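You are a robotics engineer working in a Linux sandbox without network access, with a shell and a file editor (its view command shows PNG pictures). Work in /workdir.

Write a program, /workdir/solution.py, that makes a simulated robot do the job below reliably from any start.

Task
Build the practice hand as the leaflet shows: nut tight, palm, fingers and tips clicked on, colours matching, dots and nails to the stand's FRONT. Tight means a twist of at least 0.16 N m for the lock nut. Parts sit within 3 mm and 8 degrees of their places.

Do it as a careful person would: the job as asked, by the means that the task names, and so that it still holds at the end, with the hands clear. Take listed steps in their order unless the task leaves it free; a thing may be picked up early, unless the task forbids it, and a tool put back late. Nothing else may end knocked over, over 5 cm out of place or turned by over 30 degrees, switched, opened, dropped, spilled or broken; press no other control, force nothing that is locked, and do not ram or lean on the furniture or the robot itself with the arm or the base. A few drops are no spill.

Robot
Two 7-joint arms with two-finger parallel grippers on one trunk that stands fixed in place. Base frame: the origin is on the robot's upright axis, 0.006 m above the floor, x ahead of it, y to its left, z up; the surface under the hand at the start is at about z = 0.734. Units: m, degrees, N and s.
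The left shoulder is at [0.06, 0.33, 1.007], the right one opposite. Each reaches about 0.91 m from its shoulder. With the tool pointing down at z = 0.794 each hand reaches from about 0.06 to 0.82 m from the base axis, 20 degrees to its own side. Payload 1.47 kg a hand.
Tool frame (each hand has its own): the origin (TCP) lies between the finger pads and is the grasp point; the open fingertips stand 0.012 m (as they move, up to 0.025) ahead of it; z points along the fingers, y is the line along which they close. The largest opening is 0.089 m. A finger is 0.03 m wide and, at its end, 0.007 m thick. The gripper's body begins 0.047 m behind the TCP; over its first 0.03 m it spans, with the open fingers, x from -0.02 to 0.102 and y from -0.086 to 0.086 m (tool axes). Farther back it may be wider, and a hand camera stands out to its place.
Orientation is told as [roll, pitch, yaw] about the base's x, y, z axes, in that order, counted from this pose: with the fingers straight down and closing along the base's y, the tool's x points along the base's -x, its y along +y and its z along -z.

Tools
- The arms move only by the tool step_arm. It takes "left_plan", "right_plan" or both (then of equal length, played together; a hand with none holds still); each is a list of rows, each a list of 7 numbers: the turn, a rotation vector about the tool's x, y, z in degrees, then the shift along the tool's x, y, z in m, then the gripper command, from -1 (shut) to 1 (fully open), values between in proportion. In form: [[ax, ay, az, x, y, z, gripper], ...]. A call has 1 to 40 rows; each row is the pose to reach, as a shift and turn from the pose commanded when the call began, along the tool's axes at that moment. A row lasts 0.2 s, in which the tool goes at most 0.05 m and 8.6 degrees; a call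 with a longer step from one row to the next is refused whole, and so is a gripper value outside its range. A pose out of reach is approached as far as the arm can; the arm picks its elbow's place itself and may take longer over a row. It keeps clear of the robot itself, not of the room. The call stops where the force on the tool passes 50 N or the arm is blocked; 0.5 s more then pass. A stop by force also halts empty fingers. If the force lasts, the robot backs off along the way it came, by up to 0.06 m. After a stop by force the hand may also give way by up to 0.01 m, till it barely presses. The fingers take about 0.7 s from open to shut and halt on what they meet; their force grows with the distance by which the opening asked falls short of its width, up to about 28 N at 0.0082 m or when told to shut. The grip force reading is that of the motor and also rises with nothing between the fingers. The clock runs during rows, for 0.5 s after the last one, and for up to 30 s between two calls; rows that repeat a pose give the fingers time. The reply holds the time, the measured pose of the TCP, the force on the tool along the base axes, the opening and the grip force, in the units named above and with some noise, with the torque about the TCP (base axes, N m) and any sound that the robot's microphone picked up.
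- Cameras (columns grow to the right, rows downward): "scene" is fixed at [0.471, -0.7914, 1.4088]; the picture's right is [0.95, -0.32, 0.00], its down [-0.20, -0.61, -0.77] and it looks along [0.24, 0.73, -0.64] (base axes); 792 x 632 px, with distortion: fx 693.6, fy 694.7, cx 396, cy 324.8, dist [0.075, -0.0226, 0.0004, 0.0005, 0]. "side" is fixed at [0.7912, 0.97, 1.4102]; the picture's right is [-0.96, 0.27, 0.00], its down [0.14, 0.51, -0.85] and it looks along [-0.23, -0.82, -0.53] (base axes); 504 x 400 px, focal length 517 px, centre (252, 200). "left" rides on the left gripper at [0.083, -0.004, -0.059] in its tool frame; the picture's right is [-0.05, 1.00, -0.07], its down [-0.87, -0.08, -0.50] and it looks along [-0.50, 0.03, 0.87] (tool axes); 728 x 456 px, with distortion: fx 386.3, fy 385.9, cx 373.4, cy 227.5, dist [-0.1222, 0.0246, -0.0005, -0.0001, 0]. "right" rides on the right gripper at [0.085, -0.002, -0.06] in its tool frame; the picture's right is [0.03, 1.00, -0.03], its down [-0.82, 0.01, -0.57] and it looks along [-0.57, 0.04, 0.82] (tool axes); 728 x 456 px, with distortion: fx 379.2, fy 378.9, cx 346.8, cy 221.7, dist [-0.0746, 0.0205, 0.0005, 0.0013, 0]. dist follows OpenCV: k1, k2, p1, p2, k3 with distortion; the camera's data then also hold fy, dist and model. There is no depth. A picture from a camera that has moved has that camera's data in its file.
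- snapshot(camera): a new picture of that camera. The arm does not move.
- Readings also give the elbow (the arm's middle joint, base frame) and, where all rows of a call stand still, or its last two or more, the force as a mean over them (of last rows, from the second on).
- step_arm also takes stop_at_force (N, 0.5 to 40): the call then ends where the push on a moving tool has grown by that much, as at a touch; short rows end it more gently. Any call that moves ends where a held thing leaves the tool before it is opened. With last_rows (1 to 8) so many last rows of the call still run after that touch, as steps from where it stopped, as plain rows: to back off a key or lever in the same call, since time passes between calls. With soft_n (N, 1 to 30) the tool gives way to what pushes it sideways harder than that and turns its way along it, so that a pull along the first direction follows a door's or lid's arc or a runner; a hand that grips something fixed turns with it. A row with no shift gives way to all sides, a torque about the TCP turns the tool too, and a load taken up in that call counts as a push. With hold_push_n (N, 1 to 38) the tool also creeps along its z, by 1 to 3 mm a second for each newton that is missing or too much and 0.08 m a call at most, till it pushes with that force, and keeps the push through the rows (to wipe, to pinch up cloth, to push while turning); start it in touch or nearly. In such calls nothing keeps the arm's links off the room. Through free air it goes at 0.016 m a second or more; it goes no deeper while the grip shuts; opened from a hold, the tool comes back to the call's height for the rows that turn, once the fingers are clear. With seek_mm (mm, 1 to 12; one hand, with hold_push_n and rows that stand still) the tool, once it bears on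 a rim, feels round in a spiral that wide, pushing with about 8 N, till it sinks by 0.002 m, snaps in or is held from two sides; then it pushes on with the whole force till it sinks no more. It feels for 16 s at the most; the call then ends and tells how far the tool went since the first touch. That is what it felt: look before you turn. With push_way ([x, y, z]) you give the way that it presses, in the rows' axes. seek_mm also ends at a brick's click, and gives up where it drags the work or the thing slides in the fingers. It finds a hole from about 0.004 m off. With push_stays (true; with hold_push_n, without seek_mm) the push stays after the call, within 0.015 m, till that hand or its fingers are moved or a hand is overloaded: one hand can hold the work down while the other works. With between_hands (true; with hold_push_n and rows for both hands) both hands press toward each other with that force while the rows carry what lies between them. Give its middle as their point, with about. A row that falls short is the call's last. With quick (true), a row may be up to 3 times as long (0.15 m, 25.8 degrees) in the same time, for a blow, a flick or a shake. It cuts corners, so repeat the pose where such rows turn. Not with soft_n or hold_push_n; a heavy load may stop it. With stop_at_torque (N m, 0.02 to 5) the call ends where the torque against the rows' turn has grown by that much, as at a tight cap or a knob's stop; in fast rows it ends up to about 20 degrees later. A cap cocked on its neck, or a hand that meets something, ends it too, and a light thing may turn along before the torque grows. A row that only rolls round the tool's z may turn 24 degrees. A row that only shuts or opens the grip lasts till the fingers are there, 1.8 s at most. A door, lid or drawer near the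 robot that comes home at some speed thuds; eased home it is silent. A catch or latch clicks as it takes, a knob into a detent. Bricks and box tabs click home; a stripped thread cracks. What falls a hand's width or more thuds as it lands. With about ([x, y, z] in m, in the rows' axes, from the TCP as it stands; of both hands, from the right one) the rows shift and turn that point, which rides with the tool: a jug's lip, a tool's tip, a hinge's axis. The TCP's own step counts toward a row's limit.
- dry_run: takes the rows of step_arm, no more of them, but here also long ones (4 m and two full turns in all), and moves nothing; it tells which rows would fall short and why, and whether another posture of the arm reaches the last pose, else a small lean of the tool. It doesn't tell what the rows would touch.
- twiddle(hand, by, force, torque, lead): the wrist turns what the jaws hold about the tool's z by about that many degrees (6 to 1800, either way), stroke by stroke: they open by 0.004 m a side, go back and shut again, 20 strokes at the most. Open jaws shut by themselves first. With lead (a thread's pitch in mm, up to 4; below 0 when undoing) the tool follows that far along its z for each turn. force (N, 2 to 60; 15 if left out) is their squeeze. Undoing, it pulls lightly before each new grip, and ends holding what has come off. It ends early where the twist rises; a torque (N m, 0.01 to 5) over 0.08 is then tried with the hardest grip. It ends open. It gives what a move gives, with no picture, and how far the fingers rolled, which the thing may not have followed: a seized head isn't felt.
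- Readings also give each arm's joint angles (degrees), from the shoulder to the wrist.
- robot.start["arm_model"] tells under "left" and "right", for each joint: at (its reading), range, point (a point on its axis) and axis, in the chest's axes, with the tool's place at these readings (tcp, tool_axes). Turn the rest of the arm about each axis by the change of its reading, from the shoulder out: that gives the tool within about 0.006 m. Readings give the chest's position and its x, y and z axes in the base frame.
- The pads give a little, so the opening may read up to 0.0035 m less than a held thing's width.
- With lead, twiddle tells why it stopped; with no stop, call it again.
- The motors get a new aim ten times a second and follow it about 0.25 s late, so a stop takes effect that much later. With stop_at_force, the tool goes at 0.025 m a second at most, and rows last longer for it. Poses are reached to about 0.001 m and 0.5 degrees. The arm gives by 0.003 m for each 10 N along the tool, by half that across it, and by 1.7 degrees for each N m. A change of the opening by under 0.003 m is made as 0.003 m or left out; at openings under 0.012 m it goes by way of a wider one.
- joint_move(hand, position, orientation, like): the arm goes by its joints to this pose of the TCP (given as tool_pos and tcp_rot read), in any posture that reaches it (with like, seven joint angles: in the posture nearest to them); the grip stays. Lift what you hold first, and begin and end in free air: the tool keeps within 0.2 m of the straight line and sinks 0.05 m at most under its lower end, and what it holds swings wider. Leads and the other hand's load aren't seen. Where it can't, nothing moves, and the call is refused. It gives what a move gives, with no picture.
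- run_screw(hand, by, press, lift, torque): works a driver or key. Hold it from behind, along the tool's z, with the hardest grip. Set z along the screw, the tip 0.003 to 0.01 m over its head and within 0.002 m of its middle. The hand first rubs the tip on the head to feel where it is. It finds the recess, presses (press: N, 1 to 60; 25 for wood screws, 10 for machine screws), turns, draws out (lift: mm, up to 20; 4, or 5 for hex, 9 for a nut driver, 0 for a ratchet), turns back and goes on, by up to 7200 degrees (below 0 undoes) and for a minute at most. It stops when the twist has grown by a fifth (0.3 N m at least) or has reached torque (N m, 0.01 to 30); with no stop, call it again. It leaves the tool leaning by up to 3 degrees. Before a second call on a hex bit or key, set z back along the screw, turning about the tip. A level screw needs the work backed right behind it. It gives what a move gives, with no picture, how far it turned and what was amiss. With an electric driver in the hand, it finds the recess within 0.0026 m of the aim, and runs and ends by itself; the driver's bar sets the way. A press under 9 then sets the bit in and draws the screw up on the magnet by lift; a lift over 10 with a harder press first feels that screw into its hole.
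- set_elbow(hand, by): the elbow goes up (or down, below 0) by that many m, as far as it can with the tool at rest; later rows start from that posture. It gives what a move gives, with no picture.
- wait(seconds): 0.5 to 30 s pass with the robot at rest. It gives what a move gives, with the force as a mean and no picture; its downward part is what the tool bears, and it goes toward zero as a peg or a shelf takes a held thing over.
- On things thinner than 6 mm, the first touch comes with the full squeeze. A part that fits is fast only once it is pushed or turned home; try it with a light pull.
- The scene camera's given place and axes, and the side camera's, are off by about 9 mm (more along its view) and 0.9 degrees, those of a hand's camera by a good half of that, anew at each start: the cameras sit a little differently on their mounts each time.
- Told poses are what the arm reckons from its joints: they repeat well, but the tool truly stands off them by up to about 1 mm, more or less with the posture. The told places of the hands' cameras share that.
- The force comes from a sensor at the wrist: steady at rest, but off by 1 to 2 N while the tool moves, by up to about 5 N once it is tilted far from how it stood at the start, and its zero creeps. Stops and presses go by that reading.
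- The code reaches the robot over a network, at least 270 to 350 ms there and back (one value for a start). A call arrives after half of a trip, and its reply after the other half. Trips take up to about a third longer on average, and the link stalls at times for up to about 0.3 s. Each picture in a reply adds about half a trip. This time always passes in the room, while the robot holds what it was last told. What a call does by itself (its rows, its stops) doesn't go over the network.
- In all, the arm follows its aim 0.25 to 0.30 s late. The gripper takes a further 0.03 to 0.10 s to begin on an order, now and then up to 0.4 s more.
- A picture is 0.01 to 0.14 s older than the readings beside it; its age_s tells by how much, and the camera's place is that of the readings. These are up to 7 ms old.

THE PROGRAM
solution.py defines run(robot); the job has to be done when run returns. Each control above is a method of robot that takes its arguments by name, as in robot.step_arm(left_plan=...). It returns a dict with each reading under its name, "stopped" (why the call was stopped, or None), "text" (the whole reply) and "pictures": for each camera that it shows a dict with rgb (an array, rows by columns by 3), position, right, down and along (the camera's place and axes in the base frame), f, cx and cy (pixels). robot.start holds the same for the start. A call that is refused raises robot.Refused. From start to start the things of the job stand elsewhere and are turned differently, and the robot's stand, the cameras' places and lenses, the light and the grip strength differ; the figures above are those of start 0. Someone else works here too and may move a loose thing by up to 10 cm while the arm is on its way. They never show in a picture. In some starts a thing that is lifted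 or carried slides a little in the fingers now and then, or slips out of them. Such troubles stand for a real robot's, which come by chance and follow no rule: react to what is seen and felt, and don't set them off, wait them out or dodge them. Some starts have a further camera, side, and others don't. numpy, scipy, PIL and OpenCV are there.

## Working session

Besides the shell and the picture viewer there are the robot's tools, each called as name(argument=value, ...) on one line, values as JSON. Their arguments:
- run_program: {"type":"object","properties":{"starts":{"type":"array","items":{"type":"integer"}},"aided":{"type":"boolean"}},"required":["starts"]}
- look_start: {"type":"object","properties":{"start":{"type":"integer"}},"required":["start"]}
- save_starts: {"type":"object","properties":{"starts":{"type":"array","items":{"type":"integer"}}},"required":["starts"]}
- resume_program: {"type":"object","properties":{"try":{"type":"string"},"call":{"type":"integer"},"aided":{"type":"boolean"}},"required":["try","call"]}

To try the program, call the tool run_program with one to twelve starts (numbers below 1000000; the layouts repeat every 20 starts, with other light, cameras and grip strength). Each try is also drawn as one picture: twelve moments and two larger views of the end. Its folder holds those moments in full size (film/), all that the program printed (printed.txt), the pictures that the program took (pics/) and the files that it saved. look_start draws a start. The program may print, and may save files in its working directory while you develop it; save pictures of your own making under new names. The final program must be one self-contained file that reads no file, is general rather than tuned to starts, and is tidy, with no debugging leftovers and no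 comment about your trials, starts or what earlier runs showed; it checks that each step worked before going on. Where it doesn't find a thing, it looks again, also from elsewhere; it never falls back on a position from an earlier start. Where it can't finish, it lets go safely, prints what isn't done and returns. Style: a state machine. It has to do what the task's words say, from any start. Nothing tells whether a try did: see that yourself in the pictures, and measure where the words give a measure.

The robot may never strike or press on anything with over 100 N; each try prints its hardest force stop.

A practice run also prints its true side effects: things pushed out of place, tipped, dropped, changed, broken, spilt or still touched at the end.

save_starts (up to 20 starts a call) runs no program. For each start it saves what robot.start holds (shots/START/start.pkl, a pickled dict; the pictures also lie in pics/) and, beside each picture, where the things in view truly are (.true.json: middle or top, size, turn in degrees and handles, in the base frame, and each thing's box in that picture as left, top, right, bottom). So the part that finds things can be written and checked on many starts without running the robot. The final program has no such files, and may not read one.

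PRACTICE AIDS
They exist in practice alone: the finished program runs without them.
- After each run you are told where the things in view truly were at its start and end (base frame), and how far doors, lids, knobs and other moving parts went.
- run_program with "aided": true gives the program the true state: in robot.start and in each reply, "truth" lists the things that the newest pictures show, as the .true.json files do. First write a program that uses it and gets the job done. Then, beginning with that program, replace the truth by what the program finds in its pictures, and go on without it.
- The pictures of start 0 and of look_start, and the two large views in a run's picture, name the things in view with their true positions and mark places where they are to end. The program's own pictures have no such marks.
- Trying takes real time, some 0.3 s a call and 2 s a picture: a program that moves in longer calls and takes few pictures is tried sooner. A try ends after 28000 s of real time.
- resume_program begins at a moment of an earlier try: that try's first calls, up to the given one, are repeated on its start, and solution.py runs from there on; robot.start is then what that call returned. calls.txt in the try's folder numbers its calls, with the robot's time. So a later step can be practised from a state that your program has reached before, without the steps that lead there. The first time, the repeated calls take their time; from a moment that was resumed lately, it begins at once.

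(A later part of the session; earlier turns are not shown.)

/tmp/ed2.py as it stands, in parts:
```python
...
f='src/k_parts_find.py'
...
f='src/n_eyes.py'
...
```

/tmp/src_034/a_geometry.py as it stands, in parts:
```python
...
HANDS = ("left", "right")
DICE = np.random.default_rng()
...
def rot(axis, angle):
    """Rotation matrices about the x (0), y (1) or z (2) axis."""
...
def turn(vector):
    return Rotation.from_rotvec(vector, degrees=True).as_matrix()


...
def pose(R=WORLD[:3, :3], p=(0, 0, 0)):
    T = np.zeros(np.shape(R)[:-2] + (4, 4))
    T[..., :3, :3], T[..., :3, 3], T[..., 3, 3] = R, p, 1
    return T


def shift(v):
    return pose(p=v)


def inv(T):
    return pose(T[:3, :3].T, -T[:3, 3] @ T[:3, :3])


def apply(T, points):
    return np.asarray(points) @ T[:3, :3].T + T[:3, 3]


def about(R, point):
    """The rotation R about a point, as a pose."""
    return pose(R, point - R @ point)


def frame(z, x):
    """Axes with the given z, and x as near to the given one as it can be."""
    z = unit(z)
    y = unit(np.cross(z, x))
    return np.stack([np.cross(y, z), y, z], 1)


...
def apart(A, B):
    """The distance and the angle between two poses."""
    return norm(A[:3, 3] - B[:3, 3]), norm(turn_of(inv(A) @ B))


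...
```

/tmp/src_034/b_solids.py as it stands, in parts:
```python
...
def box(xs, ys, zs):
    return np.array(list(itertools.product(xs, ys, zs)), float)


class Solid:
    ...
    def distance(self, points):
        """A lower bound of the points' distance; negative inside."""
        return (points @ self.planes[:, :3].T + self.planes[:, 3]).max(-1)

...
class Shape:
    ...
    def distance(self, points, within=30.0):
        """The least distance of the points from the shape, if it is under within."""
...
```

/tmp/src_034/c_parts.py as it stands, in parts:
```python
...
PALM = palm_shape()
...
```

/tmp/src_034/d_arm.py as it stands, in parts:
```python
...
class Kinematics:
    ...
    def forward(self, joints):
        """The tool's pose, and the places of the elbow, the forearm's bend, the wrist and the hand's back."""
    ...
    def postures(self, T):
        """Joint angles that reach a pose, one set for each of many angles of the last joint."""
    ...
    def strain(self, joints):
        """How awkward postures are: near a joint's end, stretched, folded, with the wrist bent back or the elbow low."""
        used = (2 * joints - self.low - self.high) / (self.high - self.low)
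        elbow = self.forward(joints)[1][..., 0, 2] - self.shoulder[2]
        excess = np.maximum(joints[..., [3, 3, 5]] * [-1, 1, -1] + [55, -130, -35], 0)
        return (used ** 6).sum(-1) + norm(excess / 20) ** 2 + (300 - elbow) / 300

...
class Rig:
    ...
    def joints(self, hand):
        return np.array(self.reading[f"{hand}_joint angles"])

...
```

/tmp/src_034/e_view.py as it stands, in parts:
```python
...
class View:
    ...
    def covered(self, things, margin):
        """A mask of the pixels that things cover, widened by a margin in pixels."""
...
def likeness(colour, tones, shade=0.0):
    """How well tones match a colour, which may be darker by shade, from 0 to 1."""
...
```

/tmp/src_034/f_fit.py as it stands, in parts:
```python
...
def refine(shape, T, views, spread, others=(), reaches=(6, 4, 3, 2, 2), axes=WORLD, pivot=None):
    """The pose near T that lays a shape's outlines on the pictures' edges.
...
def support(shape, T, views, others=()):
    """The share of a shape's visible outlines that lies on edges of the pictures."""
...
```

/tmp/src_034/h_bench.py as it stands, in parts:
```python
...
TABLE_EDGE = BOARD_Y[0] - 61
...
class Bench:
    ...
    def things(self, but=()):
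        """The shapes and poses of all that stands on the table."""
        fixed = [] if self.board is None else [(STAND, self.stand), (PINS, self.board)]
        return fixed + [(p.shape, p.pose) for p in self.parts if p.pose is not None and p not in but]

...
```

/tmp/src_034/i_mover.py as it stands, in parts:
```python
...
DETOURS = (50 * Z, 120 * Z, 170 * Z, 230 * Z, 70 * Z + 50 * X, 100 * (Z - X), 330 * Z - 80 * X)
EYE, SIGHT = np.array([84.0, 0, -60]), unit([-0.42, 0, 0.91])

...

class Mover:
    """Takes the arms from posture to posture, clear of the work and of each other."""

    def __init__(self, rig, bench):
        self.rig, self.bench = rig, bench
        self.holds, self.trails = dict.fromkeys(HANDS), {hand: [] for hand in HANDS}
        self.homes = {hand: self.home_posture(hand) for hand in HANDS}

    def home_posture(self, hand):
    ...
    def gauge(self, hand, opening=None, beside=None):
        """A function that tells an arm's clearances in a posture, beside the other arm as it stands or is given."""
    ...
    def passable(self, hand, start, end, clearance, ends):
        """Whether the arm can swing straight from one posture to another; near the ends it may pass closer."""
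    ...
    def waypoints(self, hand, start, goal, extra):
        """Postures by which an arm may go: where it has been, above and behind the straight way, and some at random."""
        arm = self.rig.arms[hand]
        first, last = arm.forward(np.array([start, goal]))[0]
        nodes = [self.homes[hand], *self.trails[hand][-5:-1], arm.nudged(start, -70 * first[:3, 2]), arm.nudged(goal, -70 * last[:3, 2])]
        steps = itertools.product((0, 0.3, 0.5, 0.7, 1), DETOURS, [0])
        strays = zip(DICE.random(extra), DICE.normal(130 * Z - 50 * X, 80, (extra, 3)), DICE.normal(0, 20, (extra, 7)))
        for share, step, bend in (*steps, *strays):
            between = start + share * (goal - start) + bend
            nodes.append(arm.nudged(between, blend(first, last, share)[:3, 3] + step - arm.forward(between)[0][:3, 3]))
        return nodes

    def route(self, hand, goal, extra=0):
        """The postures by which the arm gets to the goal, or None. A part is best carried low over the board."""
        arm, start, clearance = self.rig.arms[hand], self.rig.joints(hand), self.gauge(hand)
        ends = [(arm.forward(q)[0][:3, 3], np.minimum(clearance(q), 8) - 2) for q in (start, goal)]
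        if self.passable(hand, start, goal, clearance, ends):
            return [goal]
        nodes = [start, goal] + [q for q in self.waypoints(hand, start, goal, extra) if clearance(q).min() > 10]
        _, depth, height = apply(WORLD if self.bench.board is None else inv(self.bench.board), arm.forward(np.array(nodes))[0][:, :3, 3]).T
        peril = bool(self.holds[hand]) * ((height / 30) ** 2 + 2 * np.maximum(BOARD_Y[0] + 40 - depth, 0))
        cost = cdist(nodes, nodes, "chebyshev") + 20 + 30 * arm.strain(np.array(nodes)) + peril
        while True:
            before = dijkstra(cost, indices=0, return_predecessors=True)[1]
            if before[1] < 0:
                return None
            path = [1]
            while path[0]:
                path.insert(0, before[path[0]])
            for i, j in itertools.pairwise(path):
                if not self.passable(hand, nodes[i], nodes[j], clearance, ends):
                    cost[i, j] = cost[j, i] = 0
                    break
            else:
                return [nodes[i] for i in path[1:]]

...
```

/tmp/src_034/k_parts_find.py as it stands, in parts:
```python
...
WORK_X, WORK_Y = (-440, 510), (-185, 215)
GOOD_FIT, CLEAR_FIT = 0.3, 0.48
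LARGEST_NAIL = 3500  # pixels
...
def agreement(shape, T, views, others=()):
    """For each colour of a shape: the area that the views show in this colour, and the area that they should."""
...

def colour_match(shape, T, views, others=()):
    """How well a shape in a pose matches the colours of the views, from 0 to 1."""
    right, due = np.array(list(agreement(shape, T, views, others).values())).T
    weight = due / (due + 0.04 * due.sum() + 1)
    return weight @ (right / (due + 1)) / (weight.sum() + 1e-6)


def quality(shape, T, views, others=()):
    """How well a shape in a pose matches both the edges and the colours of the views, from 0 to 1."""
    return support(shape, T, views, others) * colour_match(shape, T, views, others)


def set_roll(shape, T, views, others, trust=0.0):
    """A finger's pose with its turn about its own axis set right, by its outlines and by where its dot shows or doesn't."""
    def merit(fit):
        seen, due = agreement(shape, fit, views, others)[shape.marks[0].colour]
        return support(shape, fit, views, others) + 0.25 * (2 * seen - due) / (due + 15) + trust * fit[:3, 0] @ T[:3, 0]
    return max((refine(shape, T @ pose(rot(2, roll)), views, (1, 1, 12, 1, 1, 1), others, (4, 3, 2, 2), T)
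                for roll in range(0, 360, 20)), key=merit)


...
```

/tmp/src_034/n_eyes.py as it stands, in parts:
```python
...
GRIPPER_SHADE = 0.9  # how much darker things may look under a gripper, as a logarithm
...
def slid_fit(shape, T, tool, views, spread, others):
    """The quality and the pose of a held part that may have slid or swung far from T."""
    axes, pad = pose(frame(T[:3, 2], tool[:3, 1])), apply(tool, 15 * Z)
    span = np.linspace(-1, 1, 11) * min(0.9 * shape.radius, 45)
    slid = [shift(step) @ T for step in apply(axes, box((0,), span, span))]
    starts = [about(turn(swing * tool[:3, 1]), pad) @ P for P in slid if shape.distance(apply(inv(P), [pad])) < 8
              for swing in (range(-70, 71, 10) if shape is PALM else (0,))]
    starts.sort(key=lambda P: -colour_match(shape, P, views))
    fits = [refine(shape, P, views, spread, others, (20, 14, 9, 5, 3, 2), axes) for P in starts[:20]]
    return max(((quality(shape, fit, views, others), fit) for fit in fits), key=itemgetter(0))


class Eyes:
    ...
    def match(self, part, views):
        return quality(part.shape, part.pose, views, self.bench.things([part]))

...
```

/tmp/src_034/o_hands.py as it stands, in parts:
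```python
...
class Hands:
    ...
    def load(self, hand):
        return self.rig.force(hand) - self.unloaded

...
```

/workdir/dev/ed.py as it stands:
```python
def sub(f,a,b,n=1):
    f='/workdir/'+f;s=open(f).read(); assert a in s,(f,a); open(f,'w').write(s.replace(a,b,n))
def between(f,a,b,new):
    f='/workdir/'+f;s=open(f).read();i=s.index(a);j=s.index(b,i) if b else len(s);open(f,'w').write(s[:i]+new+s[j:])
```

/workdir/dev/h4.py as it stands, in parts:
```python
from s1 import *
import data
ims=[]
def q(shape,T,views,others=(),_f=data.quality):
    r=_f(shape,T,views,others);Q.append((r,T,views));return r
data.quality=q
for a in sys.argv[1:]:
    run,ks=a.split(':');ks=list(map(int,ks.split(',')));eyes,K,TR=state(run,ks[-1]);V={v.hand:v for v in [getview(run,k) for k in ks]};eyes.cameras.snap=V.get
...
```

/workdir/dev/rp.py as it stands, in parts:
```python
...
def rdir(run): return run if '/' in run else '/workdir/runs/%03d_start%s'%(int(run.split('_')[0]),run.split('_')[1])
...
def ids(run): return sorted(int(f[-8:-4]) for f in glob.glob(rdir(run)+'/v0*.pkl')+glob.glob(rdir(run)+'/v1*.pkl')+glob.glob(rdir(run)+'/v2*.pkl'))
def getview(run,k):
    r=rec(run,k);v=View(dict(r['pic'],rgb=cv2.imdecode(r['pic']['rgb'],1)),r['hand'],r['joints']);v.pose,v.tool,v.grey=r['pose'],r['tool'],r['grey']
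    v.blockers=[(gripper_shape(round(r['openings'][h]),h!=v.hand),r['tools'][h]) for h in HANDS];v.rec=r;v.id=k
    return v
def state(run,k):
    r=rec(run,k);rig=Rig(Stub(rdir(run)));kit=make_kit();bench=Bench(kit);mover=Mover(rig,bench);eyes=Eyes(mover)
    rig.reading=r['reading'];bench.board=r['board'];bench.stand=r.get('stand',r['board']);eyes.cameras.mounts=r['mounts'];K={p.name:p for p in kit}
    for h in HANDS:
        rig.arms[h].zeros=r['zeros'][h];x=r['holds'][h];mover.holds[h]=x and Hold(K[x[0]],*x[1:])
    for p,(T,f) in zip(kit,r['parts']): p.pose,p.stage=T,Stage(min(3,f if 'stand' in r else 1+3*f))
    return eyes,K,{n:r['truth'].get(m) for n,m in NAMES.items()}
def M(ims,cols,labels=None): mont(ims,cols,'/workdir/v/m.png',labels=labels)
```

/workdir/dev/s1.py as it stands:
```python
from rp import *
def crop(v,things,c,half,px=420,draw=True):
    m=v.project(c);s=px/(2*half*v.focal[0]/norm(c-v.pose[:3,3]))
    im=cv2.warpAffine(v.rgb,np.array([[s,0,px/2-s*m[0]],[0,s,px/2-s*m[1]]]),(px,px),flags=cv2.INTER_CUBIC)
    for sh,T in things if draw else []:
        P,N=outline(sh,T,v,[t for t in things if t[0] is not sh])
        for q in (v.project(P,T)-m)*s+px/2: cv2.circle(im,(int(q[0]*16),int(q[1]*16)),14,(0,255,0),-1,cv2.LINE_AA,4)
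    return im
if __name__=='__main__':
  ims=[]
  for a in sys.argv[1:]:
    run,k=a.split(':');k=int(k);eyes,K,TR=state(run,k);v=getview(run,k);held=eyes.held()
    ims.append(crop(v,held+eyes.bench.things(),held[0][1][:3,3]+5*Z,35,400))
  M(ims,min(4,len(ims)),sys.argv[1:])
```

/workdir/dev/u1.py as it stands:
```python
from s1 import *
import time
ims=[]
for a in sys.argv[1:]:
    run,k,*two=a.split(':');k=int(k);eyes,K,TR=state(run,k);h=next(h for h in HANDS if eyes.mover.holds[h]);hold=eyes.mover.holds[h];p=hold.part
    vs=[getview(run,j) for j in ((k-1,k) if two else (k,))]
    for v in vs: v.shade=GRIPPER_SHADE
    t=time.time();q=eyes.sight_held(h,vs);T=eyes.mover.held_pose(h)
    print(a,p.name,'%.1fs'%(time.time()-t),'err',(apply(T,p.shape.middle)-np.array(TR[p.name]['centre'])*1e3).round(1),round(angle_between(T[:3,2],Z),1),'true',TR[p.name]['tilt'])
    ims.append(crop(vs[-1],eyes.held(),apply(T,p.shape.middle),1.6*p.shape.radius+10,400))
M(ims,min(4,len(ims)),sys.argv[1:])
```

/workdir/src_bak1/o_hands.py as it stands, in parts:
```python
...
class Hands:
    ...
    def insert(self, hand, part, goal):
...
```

View /workdir/v/m.png

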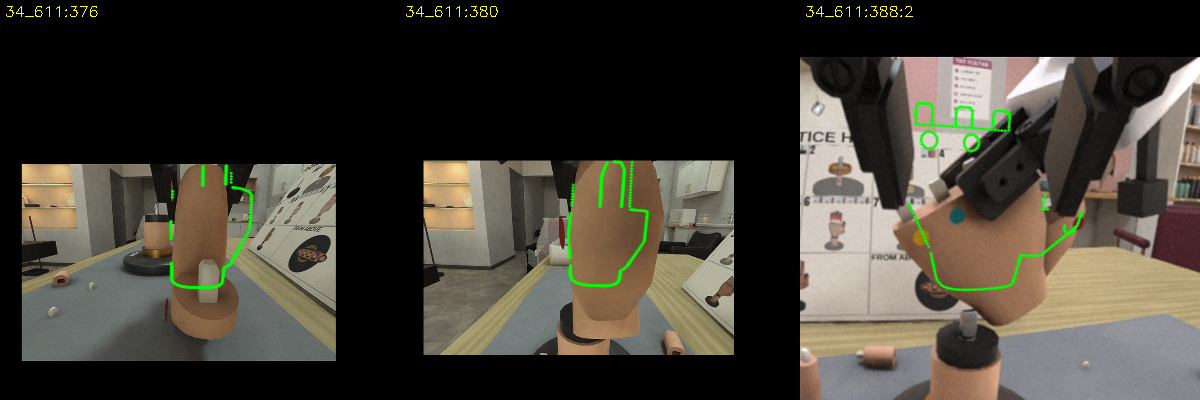

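```bash
cd /workdir; sed -n 1,105p src/d_arm.py
```

```text
# ---------------------------------------------------------------- the robot

FULL_OPEN = 88.8
# How an outstretched arm gives for each N: in mm outward, sideways and up, and in degrees of sag.
GIVE, SAG = np.array([[0.4, 0, 0.2], [0, 0.75, 0], [0.2, 0, 0.88]]), 0.08
TOOL_DOWN = np.diag([-1.0, 1.0, -1.0])


def fingertip(opening):
    """How far the fingertips stand ahead of the TCP; they swing on 55 mm links."""
    return np.sqrt(55 ** 2 - (opening / 2 - 9) ** 2) - 30


@lru_cache(maxsize=None)
def gripper_boxes(narrow, wide):
    """Boxes (low and high corner, tool axes) that hold the gripper between two openings; pads first."""
    far, near, y0, y1 = fingertip(max(narrow, min(wide, 18))), fingertip(wide), narrow / 2, wide / 2
    jaw = [((-16, y0, near - 39), (16, y1 + 6.6, far)),
           ((-9, y0 + 6, near - 41), (9, y1 + 13, far - 10)),
           ((-16, y0 + 4, -47), (16, y1 + 18, far - 39)),
           ((-8, y0 + 4, near - 70), (8, y1 + 31, far - 47)),
           ((-8, 20, -85), (8, 51 + 0.78 * y1, far - 58 - 0.35 * y0))]
    mirrored = [((a[0], -b[1], a[2]), (b[0], -a[1], b[2])) for a, b in jaw]
    body = [((-24, -51, -82), (38, 51, -46)), ((-38, -53, -175), (38, 53, -82)),
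            ((-55, -19, -120), (-30, 19, -80)), ((30, -7, -125), (66, 7, -93)),
            ((66, -20, -105), (112, 20, -54))]
    return np.array([b for pair in zip(jaw, mirrored) for b in pair] + body, float)


@lru_cache(maxsize=None)
def gripper_shape(opening, with_camera=True):
    boxes = gripper_boxes(opening, opening)
    return Shape([Solid(None, box(*b.T)) for b in (boxes if with_camera else boxes[:-2])])


def open_pads_shape():
    """The outline of the open jaws, exact enough to tell where a hand camera sits."""
    end, y, t = fingertip(FULL_OPEN), FULL_OPEN / 2, np.radians([0, 30, 60, 90])
    x, z = np.r_[12.15 + 3.85 * np.cos(t), 16], np.r_[end - 3.85 * (1 - np.sin(t)), end - 36]
    solids = []
    for side in (1, -1):
        layers = [np.c_[flip * x * (1 - bevel / 16), np.full(5, side * (y + depth)), z - bevel]
                  for depth, bevel in ((0.1, 1.15), (2.4, 0), (6.85, 0)) for flip in (1, -1)]
        solids += [Solid("black", *layers),
                   Solid("black", box((-9.3, 9.3), (side * (y + 6), side * (y + 12.9)), (end - 41, end - 10.3))),
                   Solid(None, box((-18, 18), (side * (y - 1), side * (y + 25)), (end - 70, end - 33)))]
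    return Shape(solids)


class Trouble(Exception):
    """A step did not go as planned."""


class Refusal(Trouble):
    """The robot refused a call, and nothing moved."""


class Kinematics:
    """Forward and inverse kinematics of one arm."""

    UPPER, FORE, HAND = np.array([[52.5, 0, 293], [-77.5, 0, 342.5], [-76, 0, 246.9]])
    FLANGE = np.diag([-1.0, -1.0, 1.0])
    STRETCH = 645.0

    def __init__(self, model, chest):
        self.shoulder = (np.array(chest) + model["point"][0]) * 1e3
        self.low, self.high = np.array(model["range"]).T
        self.sense = np.where(np.arange(7) % 2, 1, np.sign(model["axis"][0][2]))
        self.zeros = np.zeros(7)

    def forward(self, joints):
        """The tool's pose, and the places of the elbow, the forearm's bend, the wrist and the hand's back."""
        q = np.moveaxis((joints + self.zeros) * self.sense, -1, 0)
        upper = rot(2, q[0]) @ rot(1, q[1]) @ rot(2, q[2])
        fore = upper @ rot(1, q[3])
        hand = fore @ rot(2, q[4]) @ rot(1, q[5])
        elbow = self.shoulder + upper @ self.UPPER
        wrist = elbow + fore @ self.FORE
        links = [elbow, elbow + fore @ [-77.5, 0, 110], wrist, wrist + hand @ [-76, 0, 0], wrist + hand @ [-76, 0, 60]]
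        return pose(hand @ rot(2, q[6]) @ self.FLANGE, wrist + hand @ self.HAND), np.stack(links, -2)

    def told(self, joints):
        """The tool's pose as the robot reckons it, not knowing its joints' zero errors."""
        return self.forward(joints - self.zeros)[0]

    def correction(self, joints):
        return inv(self.told(joints)) @ self.forward(joints)[0]

    def stretch(self, T):
        """The least distance from the shoulder at which the wrist can be for a pose."""
        x, y, z = (self.shoulder - T[:3, 3]) @ T[:3, :3]
        return np.hypot(np.hypot(x, y) + self.HAND[0], z + self.HAND[2])

    def postures(self, T):
        """Joint angles that reach a pose, one set for each of many angles of the last joint."""
        if self.stretch(T) > self.STRETCH:
            return np.zeros((0, 7))
        q7 = np.repeat(np.arange(-171.0, 172, 2), 2)
        hand = T[:3, :3] @ self.FLANGE @ rot(2, -q7)
        wrist = T[:3, 3] - hand @ self.HAND - self.shoulder
        span, way = norm(wrist), unit(wrist)
        a, b = norm(self.UPPER), norm(self.FORE)
        with np.errstate(invalid="ignore"):
            q4 = np.degrees(np.arccos((span ** 2 - a * a - b * b) / (2 * a * b))) + angle_between(self.UPPER, self.FORE)
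            local = self.UPPER + rot(1, q4) @ self.FORE
```

```bash
cd /workdir/dev; cat > u2.py <<'E'
from s1 import *
ims=[]
for a in sys.argv[1:]:
    run,k,tl,*two=a.split(':');k=int(k);eyes,K,TR=state(run,k);h=next(h for h in HANDS if eyes.mover.holds[h]);hold=eyes.mover.holds[h];p=hold.part
    vs=[getview(run,j) for j in ((k-1,k) if two else (k,))]
    for v in vs: v.shade=GRIPPER_SHADE
    tool=eyes.rig.tool(h);T=tool@hold.gripped;R=T[:3,:3]@rot(1,float(tl));P=pose(R,np.array(TR['palm']['centre'])*1e3-R@PALM.middle)
    pad=apply(tool,15*Z);print('pad in part',apply(inv(T),pad),apply(inv(P),pad))
    axes = pose(frame(T[:3, 2], tool[:3, 1]));oth=eyes.bench.things()
    F=refine(PALM,P,vs,(4,2,6,1,3,3),oth,(20,14,9,5,3,2),axes);print('true q',quality(PALM,F,vs,oth),support(PALM,F,vs,oth),[colour_match(PALM,F,[v]) for v in vs],apart(F,P),[{c:x.round().tolist() for c,x in agreement(PALM,F,[v]).items() if x[1]} for v in vs])
    ims+=[crop(v,[(PALM,F)],apply(F,p.shape.middle),0.9*p.shape.radius,400) for v in vs]
M(ims,min(4,len(ims)))
E
timeout 500 python u2.py 34_611:376:0 34_611:380:-28 34_611:388:-31:2
```

```text
pad in part [-0.03  0.   55.65] [ 1.5   0.25 85.92]
true q 0.5038230197098169 0.8588353943947039 [np.float64(0.5866351375340148)] (np.float64(1.3916546450336482), np.float64(0.3392082562340533)) [{'skin': [12987.0, 14690.0], 'white': [166.0, 1149.0]}]
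pad in part [-0.12 -0.14 56.05] [ 9.35 -0.15 86.17]
true q 0.6132855557171227 0.8582290448101199 [np.float64(0.714594267609307)] (np.float64(3.644414283952275), np.float64(3.558857154346662)) [{'skin': [26701.0, 27825.0], 'white': [0.0, 142.0], 'hole': [0.0, 315.0]}]
pad in part [-0.84 -0.18 57.18] [ 9.36 -0.67 85.27]
true q 0.49913614753295626 0.6732871374319969 [np.float64(0.7216993252197843), np.float64(0.8099246903226132)] (np.float64(5.564343366593311), np.float64(4.410251714395289)) [{'skin': [27009.0, 27833.0], 'white': [0.0, 142.0], 'hole': [0.0, 319.0]}, {'skin': [11303.0, 11325.0], 'white': [82.0, 374.0], 'red': [83.0, 83.0], 'teal': [83.0, 83.0], 'yellow': [83.0, 83.0]}]
```

View /workdir/v/m.png

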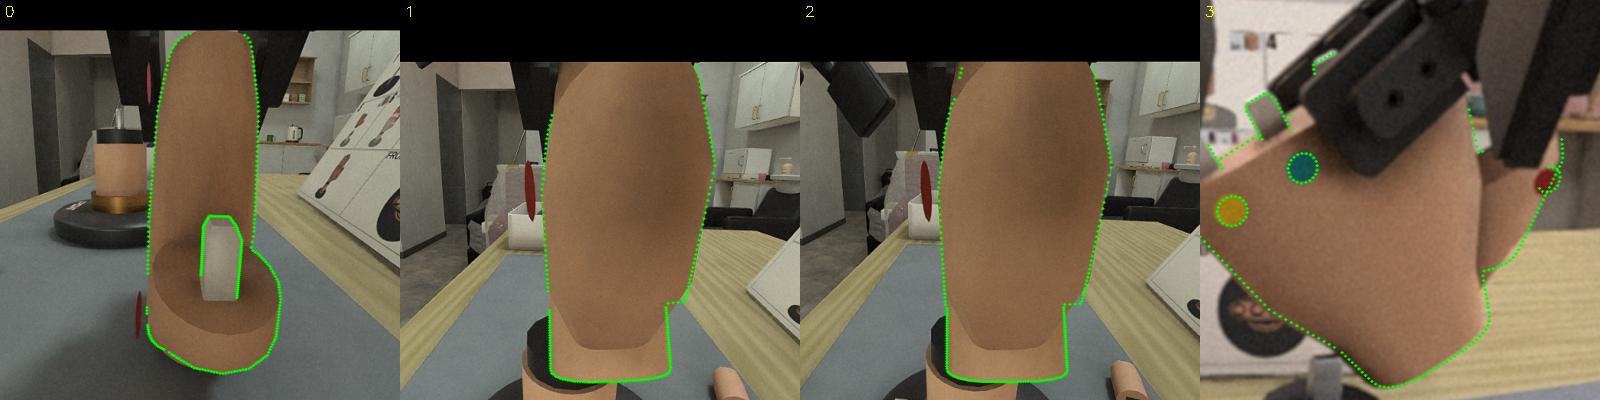

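```bash
cd /workdir/dev; cat > /tmp/p1.py <<'E'
import sys;sys.path.insert(0,'/workdir/dev')
from ed import *
sub('src/n_eyes.py','starts.sort(key=lambda P: -colour_match(shape, P, views))','starts.sort(key=lambda P: -net_area(shape, P, views))')
between('src/k_parts_find.py','def colour_match(','def set_roll','''def net_area(shape, T, views):
    """The area of a shape that the views show in the right colours, less the area that they don't."""
    return sum(2 * seen - due for seen, due in agreement(shape, T, views).values())


def quality(shape, T, views, others=()):
    """How well a shape in a pose matches the edges and the colours of the views, from 0 to 1."""
    right, due = np.array(list(agreement(shape, T, views, others).values())).T
    weight = due / (due + 0.04 * due.sum() + 1)
    return support(shape, T, views, others) * (weight @ (right / (due + 1))) / (weight.sum() + 1e-6)


''')
sub('dev/u1.py',"ims=[]\n","""ims=[]
import data
def sf(*a,f=data.slid_fit):
    r=f(*a);print('   slid %.2f'%r[0],end=' ');return r
data.slid_fit=sf
""")
E
python /tmp/p1.py; (timeout 500 python u1.py 34_611:376 34_611:380 34_611:388:2 34_611:396 28_308:364 29_400:366 > /tmp/a.txt 2>&1 &  timeout 500 python u1.py 28_300:824 28_300:830 28_304:755 28_304:762 28_304:771:2 28_308:627 28_308:632 31_514:357 31_514:361 31_514:369:2 31_514:378 24_213:485 28_307:803 29_414:119:2 31_512:802 31_518:501 31_518:235 > /tmp/b.txt 2>&1; wait); cat /tmp/a.txt /tmp/b.txt
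```

```text
   slid 0.27 34_611:376 palm 14.5s err [ 0.  -1.5 30. ] 1.1 true 0
   slid 0.25 34_611:380 palm 14.1s err [-0.4  5.8 21.7] 2.8 true 28
   slid 0.22 34_611:388:2 palm 30.3s err [-0.3  6.6 20.7] 0.2 true 31
   slid 0.21 34_611:396 palm 12.8s err [-0.1  5.8 23. ] 1.4 true 26
   slid 0.07 28_308:364 palm 12.9s err [ 0.4  0.5 -0.7] 2.0 true 0
   slid 0.32 29_400:366 palm 12.7s err [-0.2 -0.8  0.4] 0.2 true 0
   slid 0.69 28_300:824 ring finger 0.7s err [0.1 1.1 1.3] 91.8 true 92
   slid 0.75 28_300:830 ring finger 0.8s err [0.2 2.1 0.9] 92.1 true 94
   slid 0.85 28_304:755 middle finger 0.7s err [0.2 0.3 0.1] 1.5 true 1
   slid 0.74 28_304:762 middle finger 0.8s err [ 0.9 -1.   0.2] 1.3 true 1
   slid 0.73 28_304:771:2 middle finger 2.2s err [ 0.5  0.4 -0.2] 3.1 true 3
   slid 0.51 28_308:627 middle finger 0.8s err [ 0.5 -0.1 -0.7] 92.8 true 92
   slid 0.57 28_308:632 middle finger 0.7s err [ 0.3  0.1 -1.1] 93.0 true 94
   slid 0.90 31_514:357 palm 13.8s err [-0.1  1.2  1.1] 39.8 true 40
   slid 0.87 31_514:361 palm 13.1s err [0.3 1.1 0.7] 38.9 true 39
   slid 0.76 31_514:369:2 palm 28.4s err [ 0.  -0.2  0.3] 39.7 true 40
   slid 0.87 31_514:378 palm 12.6s err [0.5 0.6 1. ] 41.7 true 41
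   slid 0.72 24_213:485 index finger 0.8s err [ 0.9  0.4 -0.9] 1.7 true 2
   slid 0.25 28_307:803 little finger 0.8s err [0.5 0.1 0.4] 0.4 true 0
   slid 0.30 29_414:119:2 collar 1.5s err [0.3 1.1 2.3] 1.6 true 3
   slid 0.30 31_512:802 little finger 0.9s err [0.8 0.8 0.4] 0.3 true 0
   slid 0.30 31_518:501 index finger 0.7s err [ 0.9 -0.6  0.8] 89.2 true 90
   slid 0.40 31_518:235 nut 0.6s err [ 0.4  0.3 -0.8] 0.3 true 2
```

```bash
cd /workdir/dev; cat > /tmp/p1.py <<'E'
import sys;sys.path.insert(0,'/workdir/dev')
from ed import *
between('src/k_parts_find.py','def net_area(','def quality(','')
between('src/n_eyes.py','def slid_fit','class Eyes:','''def slid_fit(shape, T, tool, views, spread, others):
    """The quality and the pose of a held part that may have slid or swung far from T."""
    axes, pad = pose(frame(T[:3, 2], tool[:3, 1])), apply(tool, 15 * Z)
    votes = {view: (likeness(shape.solids[0].colour, view.tones, view.shade) - 0.5) * view.free for view in views}

    def slid(change):
        return about(turn(change[0] * tool[:3, 1]), pad) @ shift(axes[:3, 1:3] @ change[1:]) @ T

    def cover(change):
        P = slid(change)
        between_pads = shape.distance(apply(inv(P), [pad])) < 8
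        return sum(vote[view.covered([(shape, P)], 0) > 0].sum() for view, vote in votes.items()) if between_pads else -np.inf

    steps = np.r_[14 * (shape is PALM), [min(0.18 * shape.radius, 9)] * 2]
    changes = sorted(np.unique(box(*[range(-5, 6)] * 3) * steps, axis=0), key=cover)[-10:]
    for share in (0.5, 0.25):
        changes += [max(change + share * steps * box(*[(-1, 0, 1)] * 3), key=cover) for change in changes[-10:]]
    fits = [refine(shape, slid(change), views, spread, others, (28, 20, 14, 9, 5, 3, 2), axes) for change in changes]
    return max(((quality(shape, fit, views, others), fit) for fit in fits), key=itemgetter(0))


''')
E
python /tmp/p1.py; cat > u1.sh <<'E'
cd /workdir/dev; (timeout 500 python u1.py 34_611:376 34_611:380 34_611:388:2 34_611:396 28_308:364 29_400:366 > /tmp/a.txt 2>&1 &  timeout 500 python u1.py 28_300:824 28_300:830 28_304:755 28_304:762 28_304:771:2 28_308:627 28_308:632 31_514:357 31_514:361 31_514:369:2 31_514:378 24_213:485 28_307:803 29_414:119:2 31_512:802 31_518:501 31_518:235 > /tmp/b.txt 2>&1; wait); cat /tmp/a.txt /tmp/b.txt
E
bash u1.sh
```

```text
   slid 0.51 34_611:376 palm 4.0s err [ 0.2 -1.1 -0.8] 0.2 true 0
   slid 0.61 34_611:380 palm 3.6s err [ 0.2 -0.5 -0. ] 29.1 true 28
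   slid 0.50 34_611:388:2 palm 7.5s err [ 1.8 -0.6 -0.2] 31.8 true 31
   slid 0.59 34_611:396 palm 3.9s err [ 1.  -0.2 -0.8] 27.1 true 26
   slid 0.14 28_308:364 palm 3.5s err [ 0.4  0.5 -0.7] 2.0 true 0
   slid 0.43 29_400:366 palm 3.7s err [-0.2 -0.8  0.4] 0.2 true 0
   slid 0.69 28_300:824 ring finger 1.0s err [0.1 1.1 1. ] 91.8 true 92
   slid 0.58 28_300:830 ring finger 1.0s err [-1.2  0.6 -0.2] 93.2 true 94
   slid 0.85 28_304:755 middle finger 1.0s err [0.1 0.  0.1] 1.4 true 1
   slid 0.73 28_304:762 middle finger 1.1s err [ 0.8 -1.   0.1] 1.5 true 1
   slid 0.75 28_304:771:2 middle finger 2.8s err [ 0.3  0.3 -0.1] 2.7 true 3
   slid 0.53 28_308:627 middle finger 1.1s err [ 0.4  0.1 -1.6] 91.5 true 92
   slid 0.59 28_308:632 middle finger 1.0s err [ 0.4  0.1 -0.8] 93.4 true 94
   slid 0.90 31_514:357 palm 3.4s err [-0.1  1.2  1.1] 39.8 true 40
   slid 0.64 31_514:361 palm 3.3s err [0.6 5.9 3.7] 40.2 true 39
   slid 0.76 31_514:369:2 palm 7.3s err [-0.  -0.2  0.4] 39.7 true 40
   slid 0.87 31_514:378 palm 3.1s err [0.5 0.7 1.1] 41.4 true 41
   slid 0.72 24_213:485 index finger 1.0s err [ 0.9  0.7 -0.1] 1.6 true 2
   slid 0.24 28_307:803 little finger 1.0s err [0.5 0.1 0.4] 0.4 true 0
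   slid 0.31 29_414:119:2 collar 2.2s err [0.3 1.1 2.3] 1.6 true 3
   slid 0.24 31_512:802 little finger 1.2s err [0.8 0.8 0.4] 0.3 true 0
   slid 0.25 31_518:501 index finger 1.0s err [ 0.9 -0.6  0.8] 89.2 true 90
   slid 0.40 31_518:235 nut 0.9s err [ 0.4  0.3 -0.8] 0.3 true 2
```

```bash
cd /workdir/dev; cat > /tmp/p1.py <<'E'
import sys;sys.path.insert(0,'/workdir/dev')
from ed import *
sub('src/k_parts_find.py','0.3, 0.48','0.3, 0.45')
sub('src/i_mover.py','''EYE, SIGHT =''','''CARRYING_DETOURS = (50 * X, 100 * X, 150 * X, 50 * X + 30 * Z, 100 * X + 40 * Z, 110 * (X + Z))
EYE, SIGHT =''')
sub('src/i_mover.py','''itertools.product((0, 0.3, 0.5, 0.7, 1), DETOURS, [0])''','''itertools.product((0, 0.3, 0.5, 0.7, 1), DETOURS + CARRYING_DETOURS * bool(self.holds[hand]), [0])''')
between('src/i_mover.py','    def route(','''        while True:
            before''','''    def peril(self, hand, starts, ends):
        """Roughly how likely a hand's part is to bounce off the table, should it slip out between two postures."""
        if not self.holds[hand]:
            return 0
        held = self.rig.arms[hand].forward(np.linspace(starts, ends, 9)[1::2])[0] @ self.holds[hand].pose
        _, depth, height = np.moveaxis(apply(inv(self.bench.board), held[..., :3, 3]), -1, 0)
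        return np.exp(np.minimum((TABLE_EDGE - depth) / (14 + 0.25 * abs(height)), 1)).mean(0) / np.e

    def route(self, hand, goal, extra=0):
        """The postures by which the arm gets to the goal, or None. A part is best carried low and far from the table's edge."""
        arm, start, clearance = self.rig.arms[hand], self.rig.joints(hand), self.gauge(hand)
        ends = [(arm.forward(q)[0][:3, 3], np.minimum(clearance(q), 8) - 2) for q in (start, goal)]
        if self.peril(hand, start, goal) < 0.005 and self.passable(hand, start, goal, clearance, ends):
            return [goal]
        nodes = np.array([start, goal] + [q for q in self.waypoints(hand, start, goal, extra) if clearance(q).min() > 10])
        cost = (cdist(nodes, nodes, "chebyshev") + 20) * (1 + 200 * self.peril(hand, nodes[:, None], nodes)) + 30 * arm.strain(nodes)
''')
E
python /tmp/p1.py
cat > u4.py <<'E'
# carry routes: risk as driven vs. new route
from s1 import *
import re,time
def calls(run):
    f=open(rdir(run)+'/calls.pkl','rb');C={}
    while True:
        try: c=pickle.load(f);C[c[0]]=c
        except EOFError: return C
tot=np.zeros(6)
for run in sys.argv[1:]:
    L=open(rdir(run)+'/log.txt').read().split('\n');C=calls(run);I=ids(run)
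    for i,l in enumerate(L):
        if re.match(r'(put_on|set_down) (left|right)',l) and L[i-1].startswith('sight_held'):
            h=l.split()[1];k=int(L[i-2].split()[0]);j=k+1;Q=[]
            while j in C and C[j][1]=='joint_move' and C[j][2]['hand']==h: Q.append(np.array(C[j][2]['like']));j+=1
            if not Q or C[j-1][3]['stopped']: continue
            eyes,K,TR=state(run,k);m=eyes.mover;q0=m.rig.joints(h);p=m.holds[h].part
            if not p.parent: continue
            def risk(Q):
                Q=[q0]+list(Q);d=np.array([1.3*(int(abs(a-b).max()/40.01)+1)+abs(a-b).max()/60 for a,b in zip(Q,Q[1:])]);r=np.array([m.peril(h,a,b) for a,b in zip(Q,Q[1:])]);return d.sum(),d@r,d@r/d.sum()
            t=time.time();R=m.route(h,Q[-1]) or m.route(h,Q[-1],40);t=time.time()-t
            if R is None: print(run,k,'NONE');continue
            a,b=risk(Q),risk(R);tot+=[*a,*b]
            if a[2]>0.03 or t>8: print(run,k,l[:6],p.name,'%.1fs'%t,np.round(a,3)*[1,1,100],np.round(b,3)*[1,1,100],[apply(inv(m.bench.board),(m.rig.arms[h].forward(q)[0]@m.holds[h].pose)[:3,3]).round().astype(int).tolist() for q in [q0]+R])
print(tot)
E
timeout 500 python u4.py 34_609 31_507 | cut -c1-230
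```

```text
34_609 448 put_on thumb finger 1.6s [5.59 0.18 3.3 ] [6.96 0.14 2.  ] [[-101, -70, 41], [-101, -60, 212], [-12, 83, 236], [61, 0, 210]]
34_609 678 put_on ring finger 1.8s [5.41 0.18 3.4 ] [6.87 0.05 0.7 ] [[-99, -70, 40], [-96, -67, 92], [-88, 51, 156], [-22, 143, 200], [-12, 0, 262]]
34_609 773 put_on little finger 0.3s [10.22  0.51  5.  ] [8.97 0.06 0.7 ] [[-199, -107, 41], [-28, 110, 264], [-36, 0, 263]]
34_609 865 set_do thumb tip 1.9s [12.11  0.86  7.1 ] [13.7   0.75  5.5 ] [[298, -8, 49], [291, -114, 150], [301, -8, 223], [54, -77, 273], [-56, -106, 161], [-60, -108, 41]]
34_609 908 put_on thumb tip 1.8s [4.52 0.27 6.  ] [4.52 0.27 6.  ] [[-58, -108, 41], [-60, -106, 162], [-24, -72, 279], [61, -2, 264]]
34_609 990 set_do index tip 4.6s [7.1  0.55 7.7 ] [8.51 0.52 6.1 ] [[170, -128, 49], [177, -77, 46], [87, -113, 212], [-19, -87, 268], [-100, -70, 41]]
34_609 1024 put_on index tip 1.4s [7.11 0.5  7.  ] [7.41 0.16 2.2 ] [[-99, -69, 42], [-91, -57, 277], [51, 160, 266], [35, 0, 263]]
34_609 1082 set_do middle tip 3.7s [15.01  1.01  6.8 ] [14.83  1.53 10.3 ] [[139, -126, 49], [129, -229, 151], [143, -122, 279], [56, -113, 185], [-96, -44, 88], [-191, -5, 84], [-200, -108, 41]]
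34_609 1120 put_on middle tip 2.8s [10.99  0.51  4.7 ] [14.16  0.14  1.  ] [[-198, -108, 40], [-193, -55, 41], [-124, -35, 182], [-82, 49, 268], [-40, 112, 206], [27, 159, 281], [11, -1, 278]]
34_609 3111 set_do little tip 4.3s [8.64 0.36 4.1 ] [8.64 0.34 4.  ] [[209, 3, 48], [208, 5, 169], [36, -167, 138], [-130, -108, 41]]
34_609 3154 put_on little tip 0.1s [3.54 0.12 3.3 ] [3.57 0.03 0.8 ] [[-132, -109, 41], [-55, 131, 215], [-35, 1, 286]]
31_507 475 set_do thumb finger 1.3s [6.85 0.3  4.4 ] [6.95 0.15 2.2 ] [[-146, -138, 50], [-142, -85, 47], [-86, -122, 86], [-60, -108, 40]]
31_507 513 put_on thumb finger 1.6s [10.96  0.51  4.6 ] [10.96  0.28  2.6 ] [[-60, -108, 41], [6, -62, 293], [36, 122, 158], [62, 2, 210]]
31_507 657 put_on middle finger 0.4s [ 9.11  1.28 14.1 ] [14.02  1.12  8.  ] [[-99, 33, 41], [-362, -238, 297], [-34, 178, 150], [12, 1, 253]]
31_507 859 set_do thumb tip 1.5s [7.2  0.35 4.9 ] [8.71 0.08 0.9 ] [[275, -156, 42], [281, -50, 79], [160, -42, 77], [100, -137, 37]]
[207.27   8.7    1.02 219.06   6.32   0.62]
```

```bash
cd /workdir/dev; cat > /tmp/p1.py <<'E'
import sys;sys.path.insert(0,'/workdir/dev')
from ed import *
between('src/i_mover.py','        steps = itertools.product((0, 0.3','''            between = start''','''        steps = [*itertools.product((0, 0.3, 0.5, 0.7, 1), DETOURS, [0]), *strays(extra, 130 * Z - 50 * X, 80)]
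        if self.holds[hand]:
            steps += [*itertools.product((0, 0.3, 0.5, 0.7, 1), CARRYING_DETOURS, [0]), *strays(80, 70 * Z + 90 * X, 50)]
        for share, step, bend in steps:
''')
sub('src/i_mover.py','''class Mover:''','''def strays(count, middle, spread):
    """Random detours: each a share of the way, a step off it, and a bend of the joints."""
    return zip(DICE.random(count), DICE.normal(middle, spread, (count, 3)), DICE.normal(0, 20, (count, 7)))


class Mover:''')
E
python /tmp/p1.py; grep -n -A14 'def nudged' ../src/d_arm.py; (timeout 500 python u4.py 34_609 31_507 > /tmp/a.txt & timeout 500 python u4.py 34_611 34_603 > /tmp/b.txt; wait); cat /tmp/a.txt /tmp/b.txt | cut -c1-200
```

```text
132:    def nudged(self, joints, offset):
133-        """The nearest posture that has the TCP shifted by offset, however the tool then points."""
134-        goal = self.forward(joints)[0][:3, 3] + offset
135-        for _ in range(6):
136-            here, *moved = self.forward(joints + np.r_[np.zeros((1, 7)), np.eye(7)])[0][:, :3, 3]
137-            slope = moved - here
138-            joints = joints + slope @ np.linalg.solve(slope.T @ slope + np.eye(3), goal - here)
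139-        return np.clip(joints, self.low + 9, self.high - 9)
140-
141-
142-class Rig:
143-    """The robot's controls, its latest readings and what it was last told."""
144-
145-    def __init__(self, robot):
146-        self.robot, self.reading, self.swaying, self.clicks = robot, robot.start, False, 0
34_609 448 put_on thumb finger 1.2s [5.59 0.18 3.3 ] [10.04  0.04  0.4 ] [[-101, -70, 41], [-101, -67, 91], [-134, 77, 146], [26, 137, 160], [61, 0, 210]]
34_609 678 put_on ring finger 0.9s [5.41 0.18 3.4 ] [6.9  0.03 0.4 ] [[-99, -70, 40], [-95, 154, 151], [-22, 143, 200], [-12, 0, 262]]
34_609 773 put_on little finger 0.4s [10.22  0.51  5.  ] [8.68 0.06 0.7 ] [[-199, -107, 41], [-239, 15, 113], [-36, 0, 263]]
34_609 865 set_do thumb tip 12.7s [12.11  0.86  7.1 ] [15.23  0.62  4.1 ] [[298, -8, 49], [291, -114, 150], [301, -7, 285], [225, 67, 155], [54, -77, 273], [-56, -106, 161], [-60, -108, 41]]
34_609 908 put_on thumb tip 5.4s [4.52 0.27 6.  ] [4.52 0.27 6.  ] [[-58, -108, 41], [-60, -106, 162], [-24, -72, 279], [61, -2, 264]]
34_609 990 set_do index tip 18.9s [7.1  0.55 7.7 ] [11.78  0.42  3.6 ] [[170, -128, 49], [143, 15, 92], [152, -49, 112], [33, -100, 269], [-19, -90, 208], [-100, -70, 41]]
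34_609 1024 put_on index tip 3.8s [7.11 0.5  7.  ] [8.62 0.07 0.8 ] [[-99, -69, 42], [-166, 21, 190], [-11, 119, 276], [35, 0, 263]]
34_609 1082 set_do middle tip 14.7s [15.01  1.01  6.8 ] [13.76  0.75  5.4 ] [[139, -126, 49], [316, -52, 181], [143, -122, 279], [56, -113, 185], [-232, -37, 79], [-200, -108, 41]]
34_609 1120 put_on middle tip 0.5s [10.99  0.51  4.7 ] [9.79 0.04 0.4 ] [[-198, -108, 40], [-218, 54, 148], [-101, 143, 229], [11, -1, 278]]
34_609 3111 set_do little tip 12.6s [8.64 0.36 4.1 ] [13.6   0.23  1.7 ] [[209, 3, 48], [201, -99, 147], [87, -73, 58], [2, -77, 162], [-130, -108, 41]]
34_609 3154 put_on little tip 0.3s [3.54 0.12 3.3 ] [3.57 0.03 0.8 ] [[-132, -109, 41], [-55, 131, 215], [-35, 1, 286]]
31_507 475 set_do thumb finger 2.7s [6.85 0.3  4.4 ] [8.56 0.07 0.8 ] [[-146, -138, 50], [-138, -31, 44], [-142, -84, 86], [-60, -108, 40]]
31_507 513 put_on thumb finger 2.9s [10.96  0.51  4.6 ] [12.26  0.17  1.4 ] [[-60, -108, 41], [-114, -54, 165], [-63, 37, 244], [36, 122, 158], [62, 2, 210]]
31_507 657 put_on middle finger 0.8s [ 9.11  1.28 14.1 ] [8.59 0.02 0.2 ] [[-99, 33, 41], [-178, 46, 117], [-34, 178, 150], [12, 1, 253]]
31_507 859 set_do thumb tip 1.9s [7.2  0.35 4.9 ] [8.52 0.04 0.5 ] [[275, -156, 42], [218, 100, 113], [166, -2, 119], [100, -137, 37]]
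[207.27   8.7    1.02 221.75   3.26   0.33]
34_611 527 set_do thumb finger 9.6s [5.34 0.09 1.6 ] [6.98 0.03 0.4 ] [[-82, 94, 53], [-189, 25, 140], [-126, -21, 136], [-82, -60, 50]]
34_611 596 put_on thumb finger 5.5s [9.07 0.34 3.7 ] [9.3  0.08 0.8 ] [[-99, -70, 40], [-66, -54, 118], [-61, 100, 266], [61, 1, 209]]
34_611 837 set_do middle finger 6.2s [14.73  0.55  3.8 ] [12.36  0.08  0.6 ] [[-150, -70, 49], [-190, -76, 97], [-149, 116, 156], [-173, 87, 246], [-230, -108, 40]]
34_611 1112 put_on thumb tip 1.4s [9.14 0.29 3.2 ] [11.14  0.02  0.2 ] [[143, -2, 40], [244, 101, 185], [94, 149, 150], [93, 137, 174], [60, 0, 262]]
34_611 1238 set_do index tip 15.6s [8.76 0.25 2.8 ] [10.56  0.13  1.3 ] [[252, -47, 50], [163, -69, 94], [126, -69, 148], [-80, -108, 42]]
34_611 1276 put_on index tip 2.1s [5.63 0.25 4.5 ] [10.19  0.08  0.8 ] [[-79, -109, 40], [-148, -13, 113], [-3, 113, 280], [34, 0, 263]]
34_611 1381 put_on middle tip 3.1s [12.31  0.44  3.5 ] [13.07  0.07  0.6 ] [[-179, -69, 41], [-164, -41, 137], [-224, 33, 55], [-87, 110, 159], [-51, 127, 207], [11, 0, 278]]
34_611 1437 set_do ring tip 11.1s [7.   0.12 1.7 ] [8.34 0.05 0.6 ] [[370, -82, 48], [220, 63, 78], [170, -65, 107], [-60, -108, 41]]
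34_611 1474 put_on ring tip 5.2s [12.75  0.88  6.9 ] [14.05  0.43  3.1 ] [[-60, -107, 40], [-60, -106, 90], [-39, -87, 282], [-98, 36, 213], [-125, 113, 232], [-12, 0, 288]]
34_611 1540 set_do little tip 23.7s [7.07 0.17 2.4 ] [5.77 0.13 2.3 ] [[274, 9, 48], [20, -151, 140], [-100, -70, 41]]
34_611 1580 put_on little tip 0.5s [3.23 0.11 3.4 ] [3.59 0.02 0.6 ] [[-101, -70, 41], [-98, 128, 145], [-34, 0, 286]]
34_603 498 put_on thumb finger 0.6s [5.6 0.2 3.6] [7.05 0.02 0.3 ] [[-99, -69, 41], [-170, 17, 86], [-58, 123, 216], [61, -1, 210]]
34_603 880 set_do thumb tip 49.9s [11.64  1.57 13.5 ] [14.24  0.39  2.7 ] [[202, -138, 42], [112, -14, 80], [102, -115, 90], [-101, -62, 270], [-153, -17, 122], [-151, -36, 140], [-100, -70, 42]]
34_603 919 put_on thumb tip 3.5s [6.73 0.35 5.2 ] [6.87 0.35 5.1 ] [[-101, -70, 41], [-65, -155, 210], [68, 122, 376], [61, -1, 262]]
34_603 974 set_do index tip 31.0s [10.91  0.46  4.2 ] [10.64  0.24  2.2 ] [[391, 9, 48], [335, 83, 125], [141, -56, 214], [38, -75, 212], [-130, -108, 41]]
34_603 1016 put_on index tip 5.5s [10.35  0.61  5.9 ] [12.27  0.17  1.4 ] [[-130, -107, 40], [-115, -65, 219], [-115, 128, 154], [-1, 159, 284], [36, -1, 262]]
34_603 1120 put_on middle tip 3.6s [10.8   0.49  4.5 ] [12.37  0.08  0.6 ] [[-110, -77, 40], [-179, 1, 113], [-140, 80, 240], [-16, 125, 206], [-18, 142, 264], [12, 0, 278]]
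34_603 1205 put_on ring tip 1.5s [ 5.01  0.58 11.5 ] [ 5.01  0.57 11.4 ] [[60, -107, 40], [30, -180, 213], [-12, 0, 285]]
34_603 1258 set_do little tip 5.6s [8.29 0.4  4.8 ] [8.05 0.27 3.3 ] [[165, 138, 49], [165, 140, 169], [34, -49, 377], [-80, -85, 166], [-77, -86, 47]]
34_603 1334 put_on little tip 2.6s [ 5.08  0.58 11.4 ] [6.79 0.5  7.4 ] [[58, -108, 41], [23, -181, 213], [-42, 10, 349], [3, 77, 255], [-35, 1, 285]]
[292.71  10.17   1.21 306.     4.22   0.54]
```

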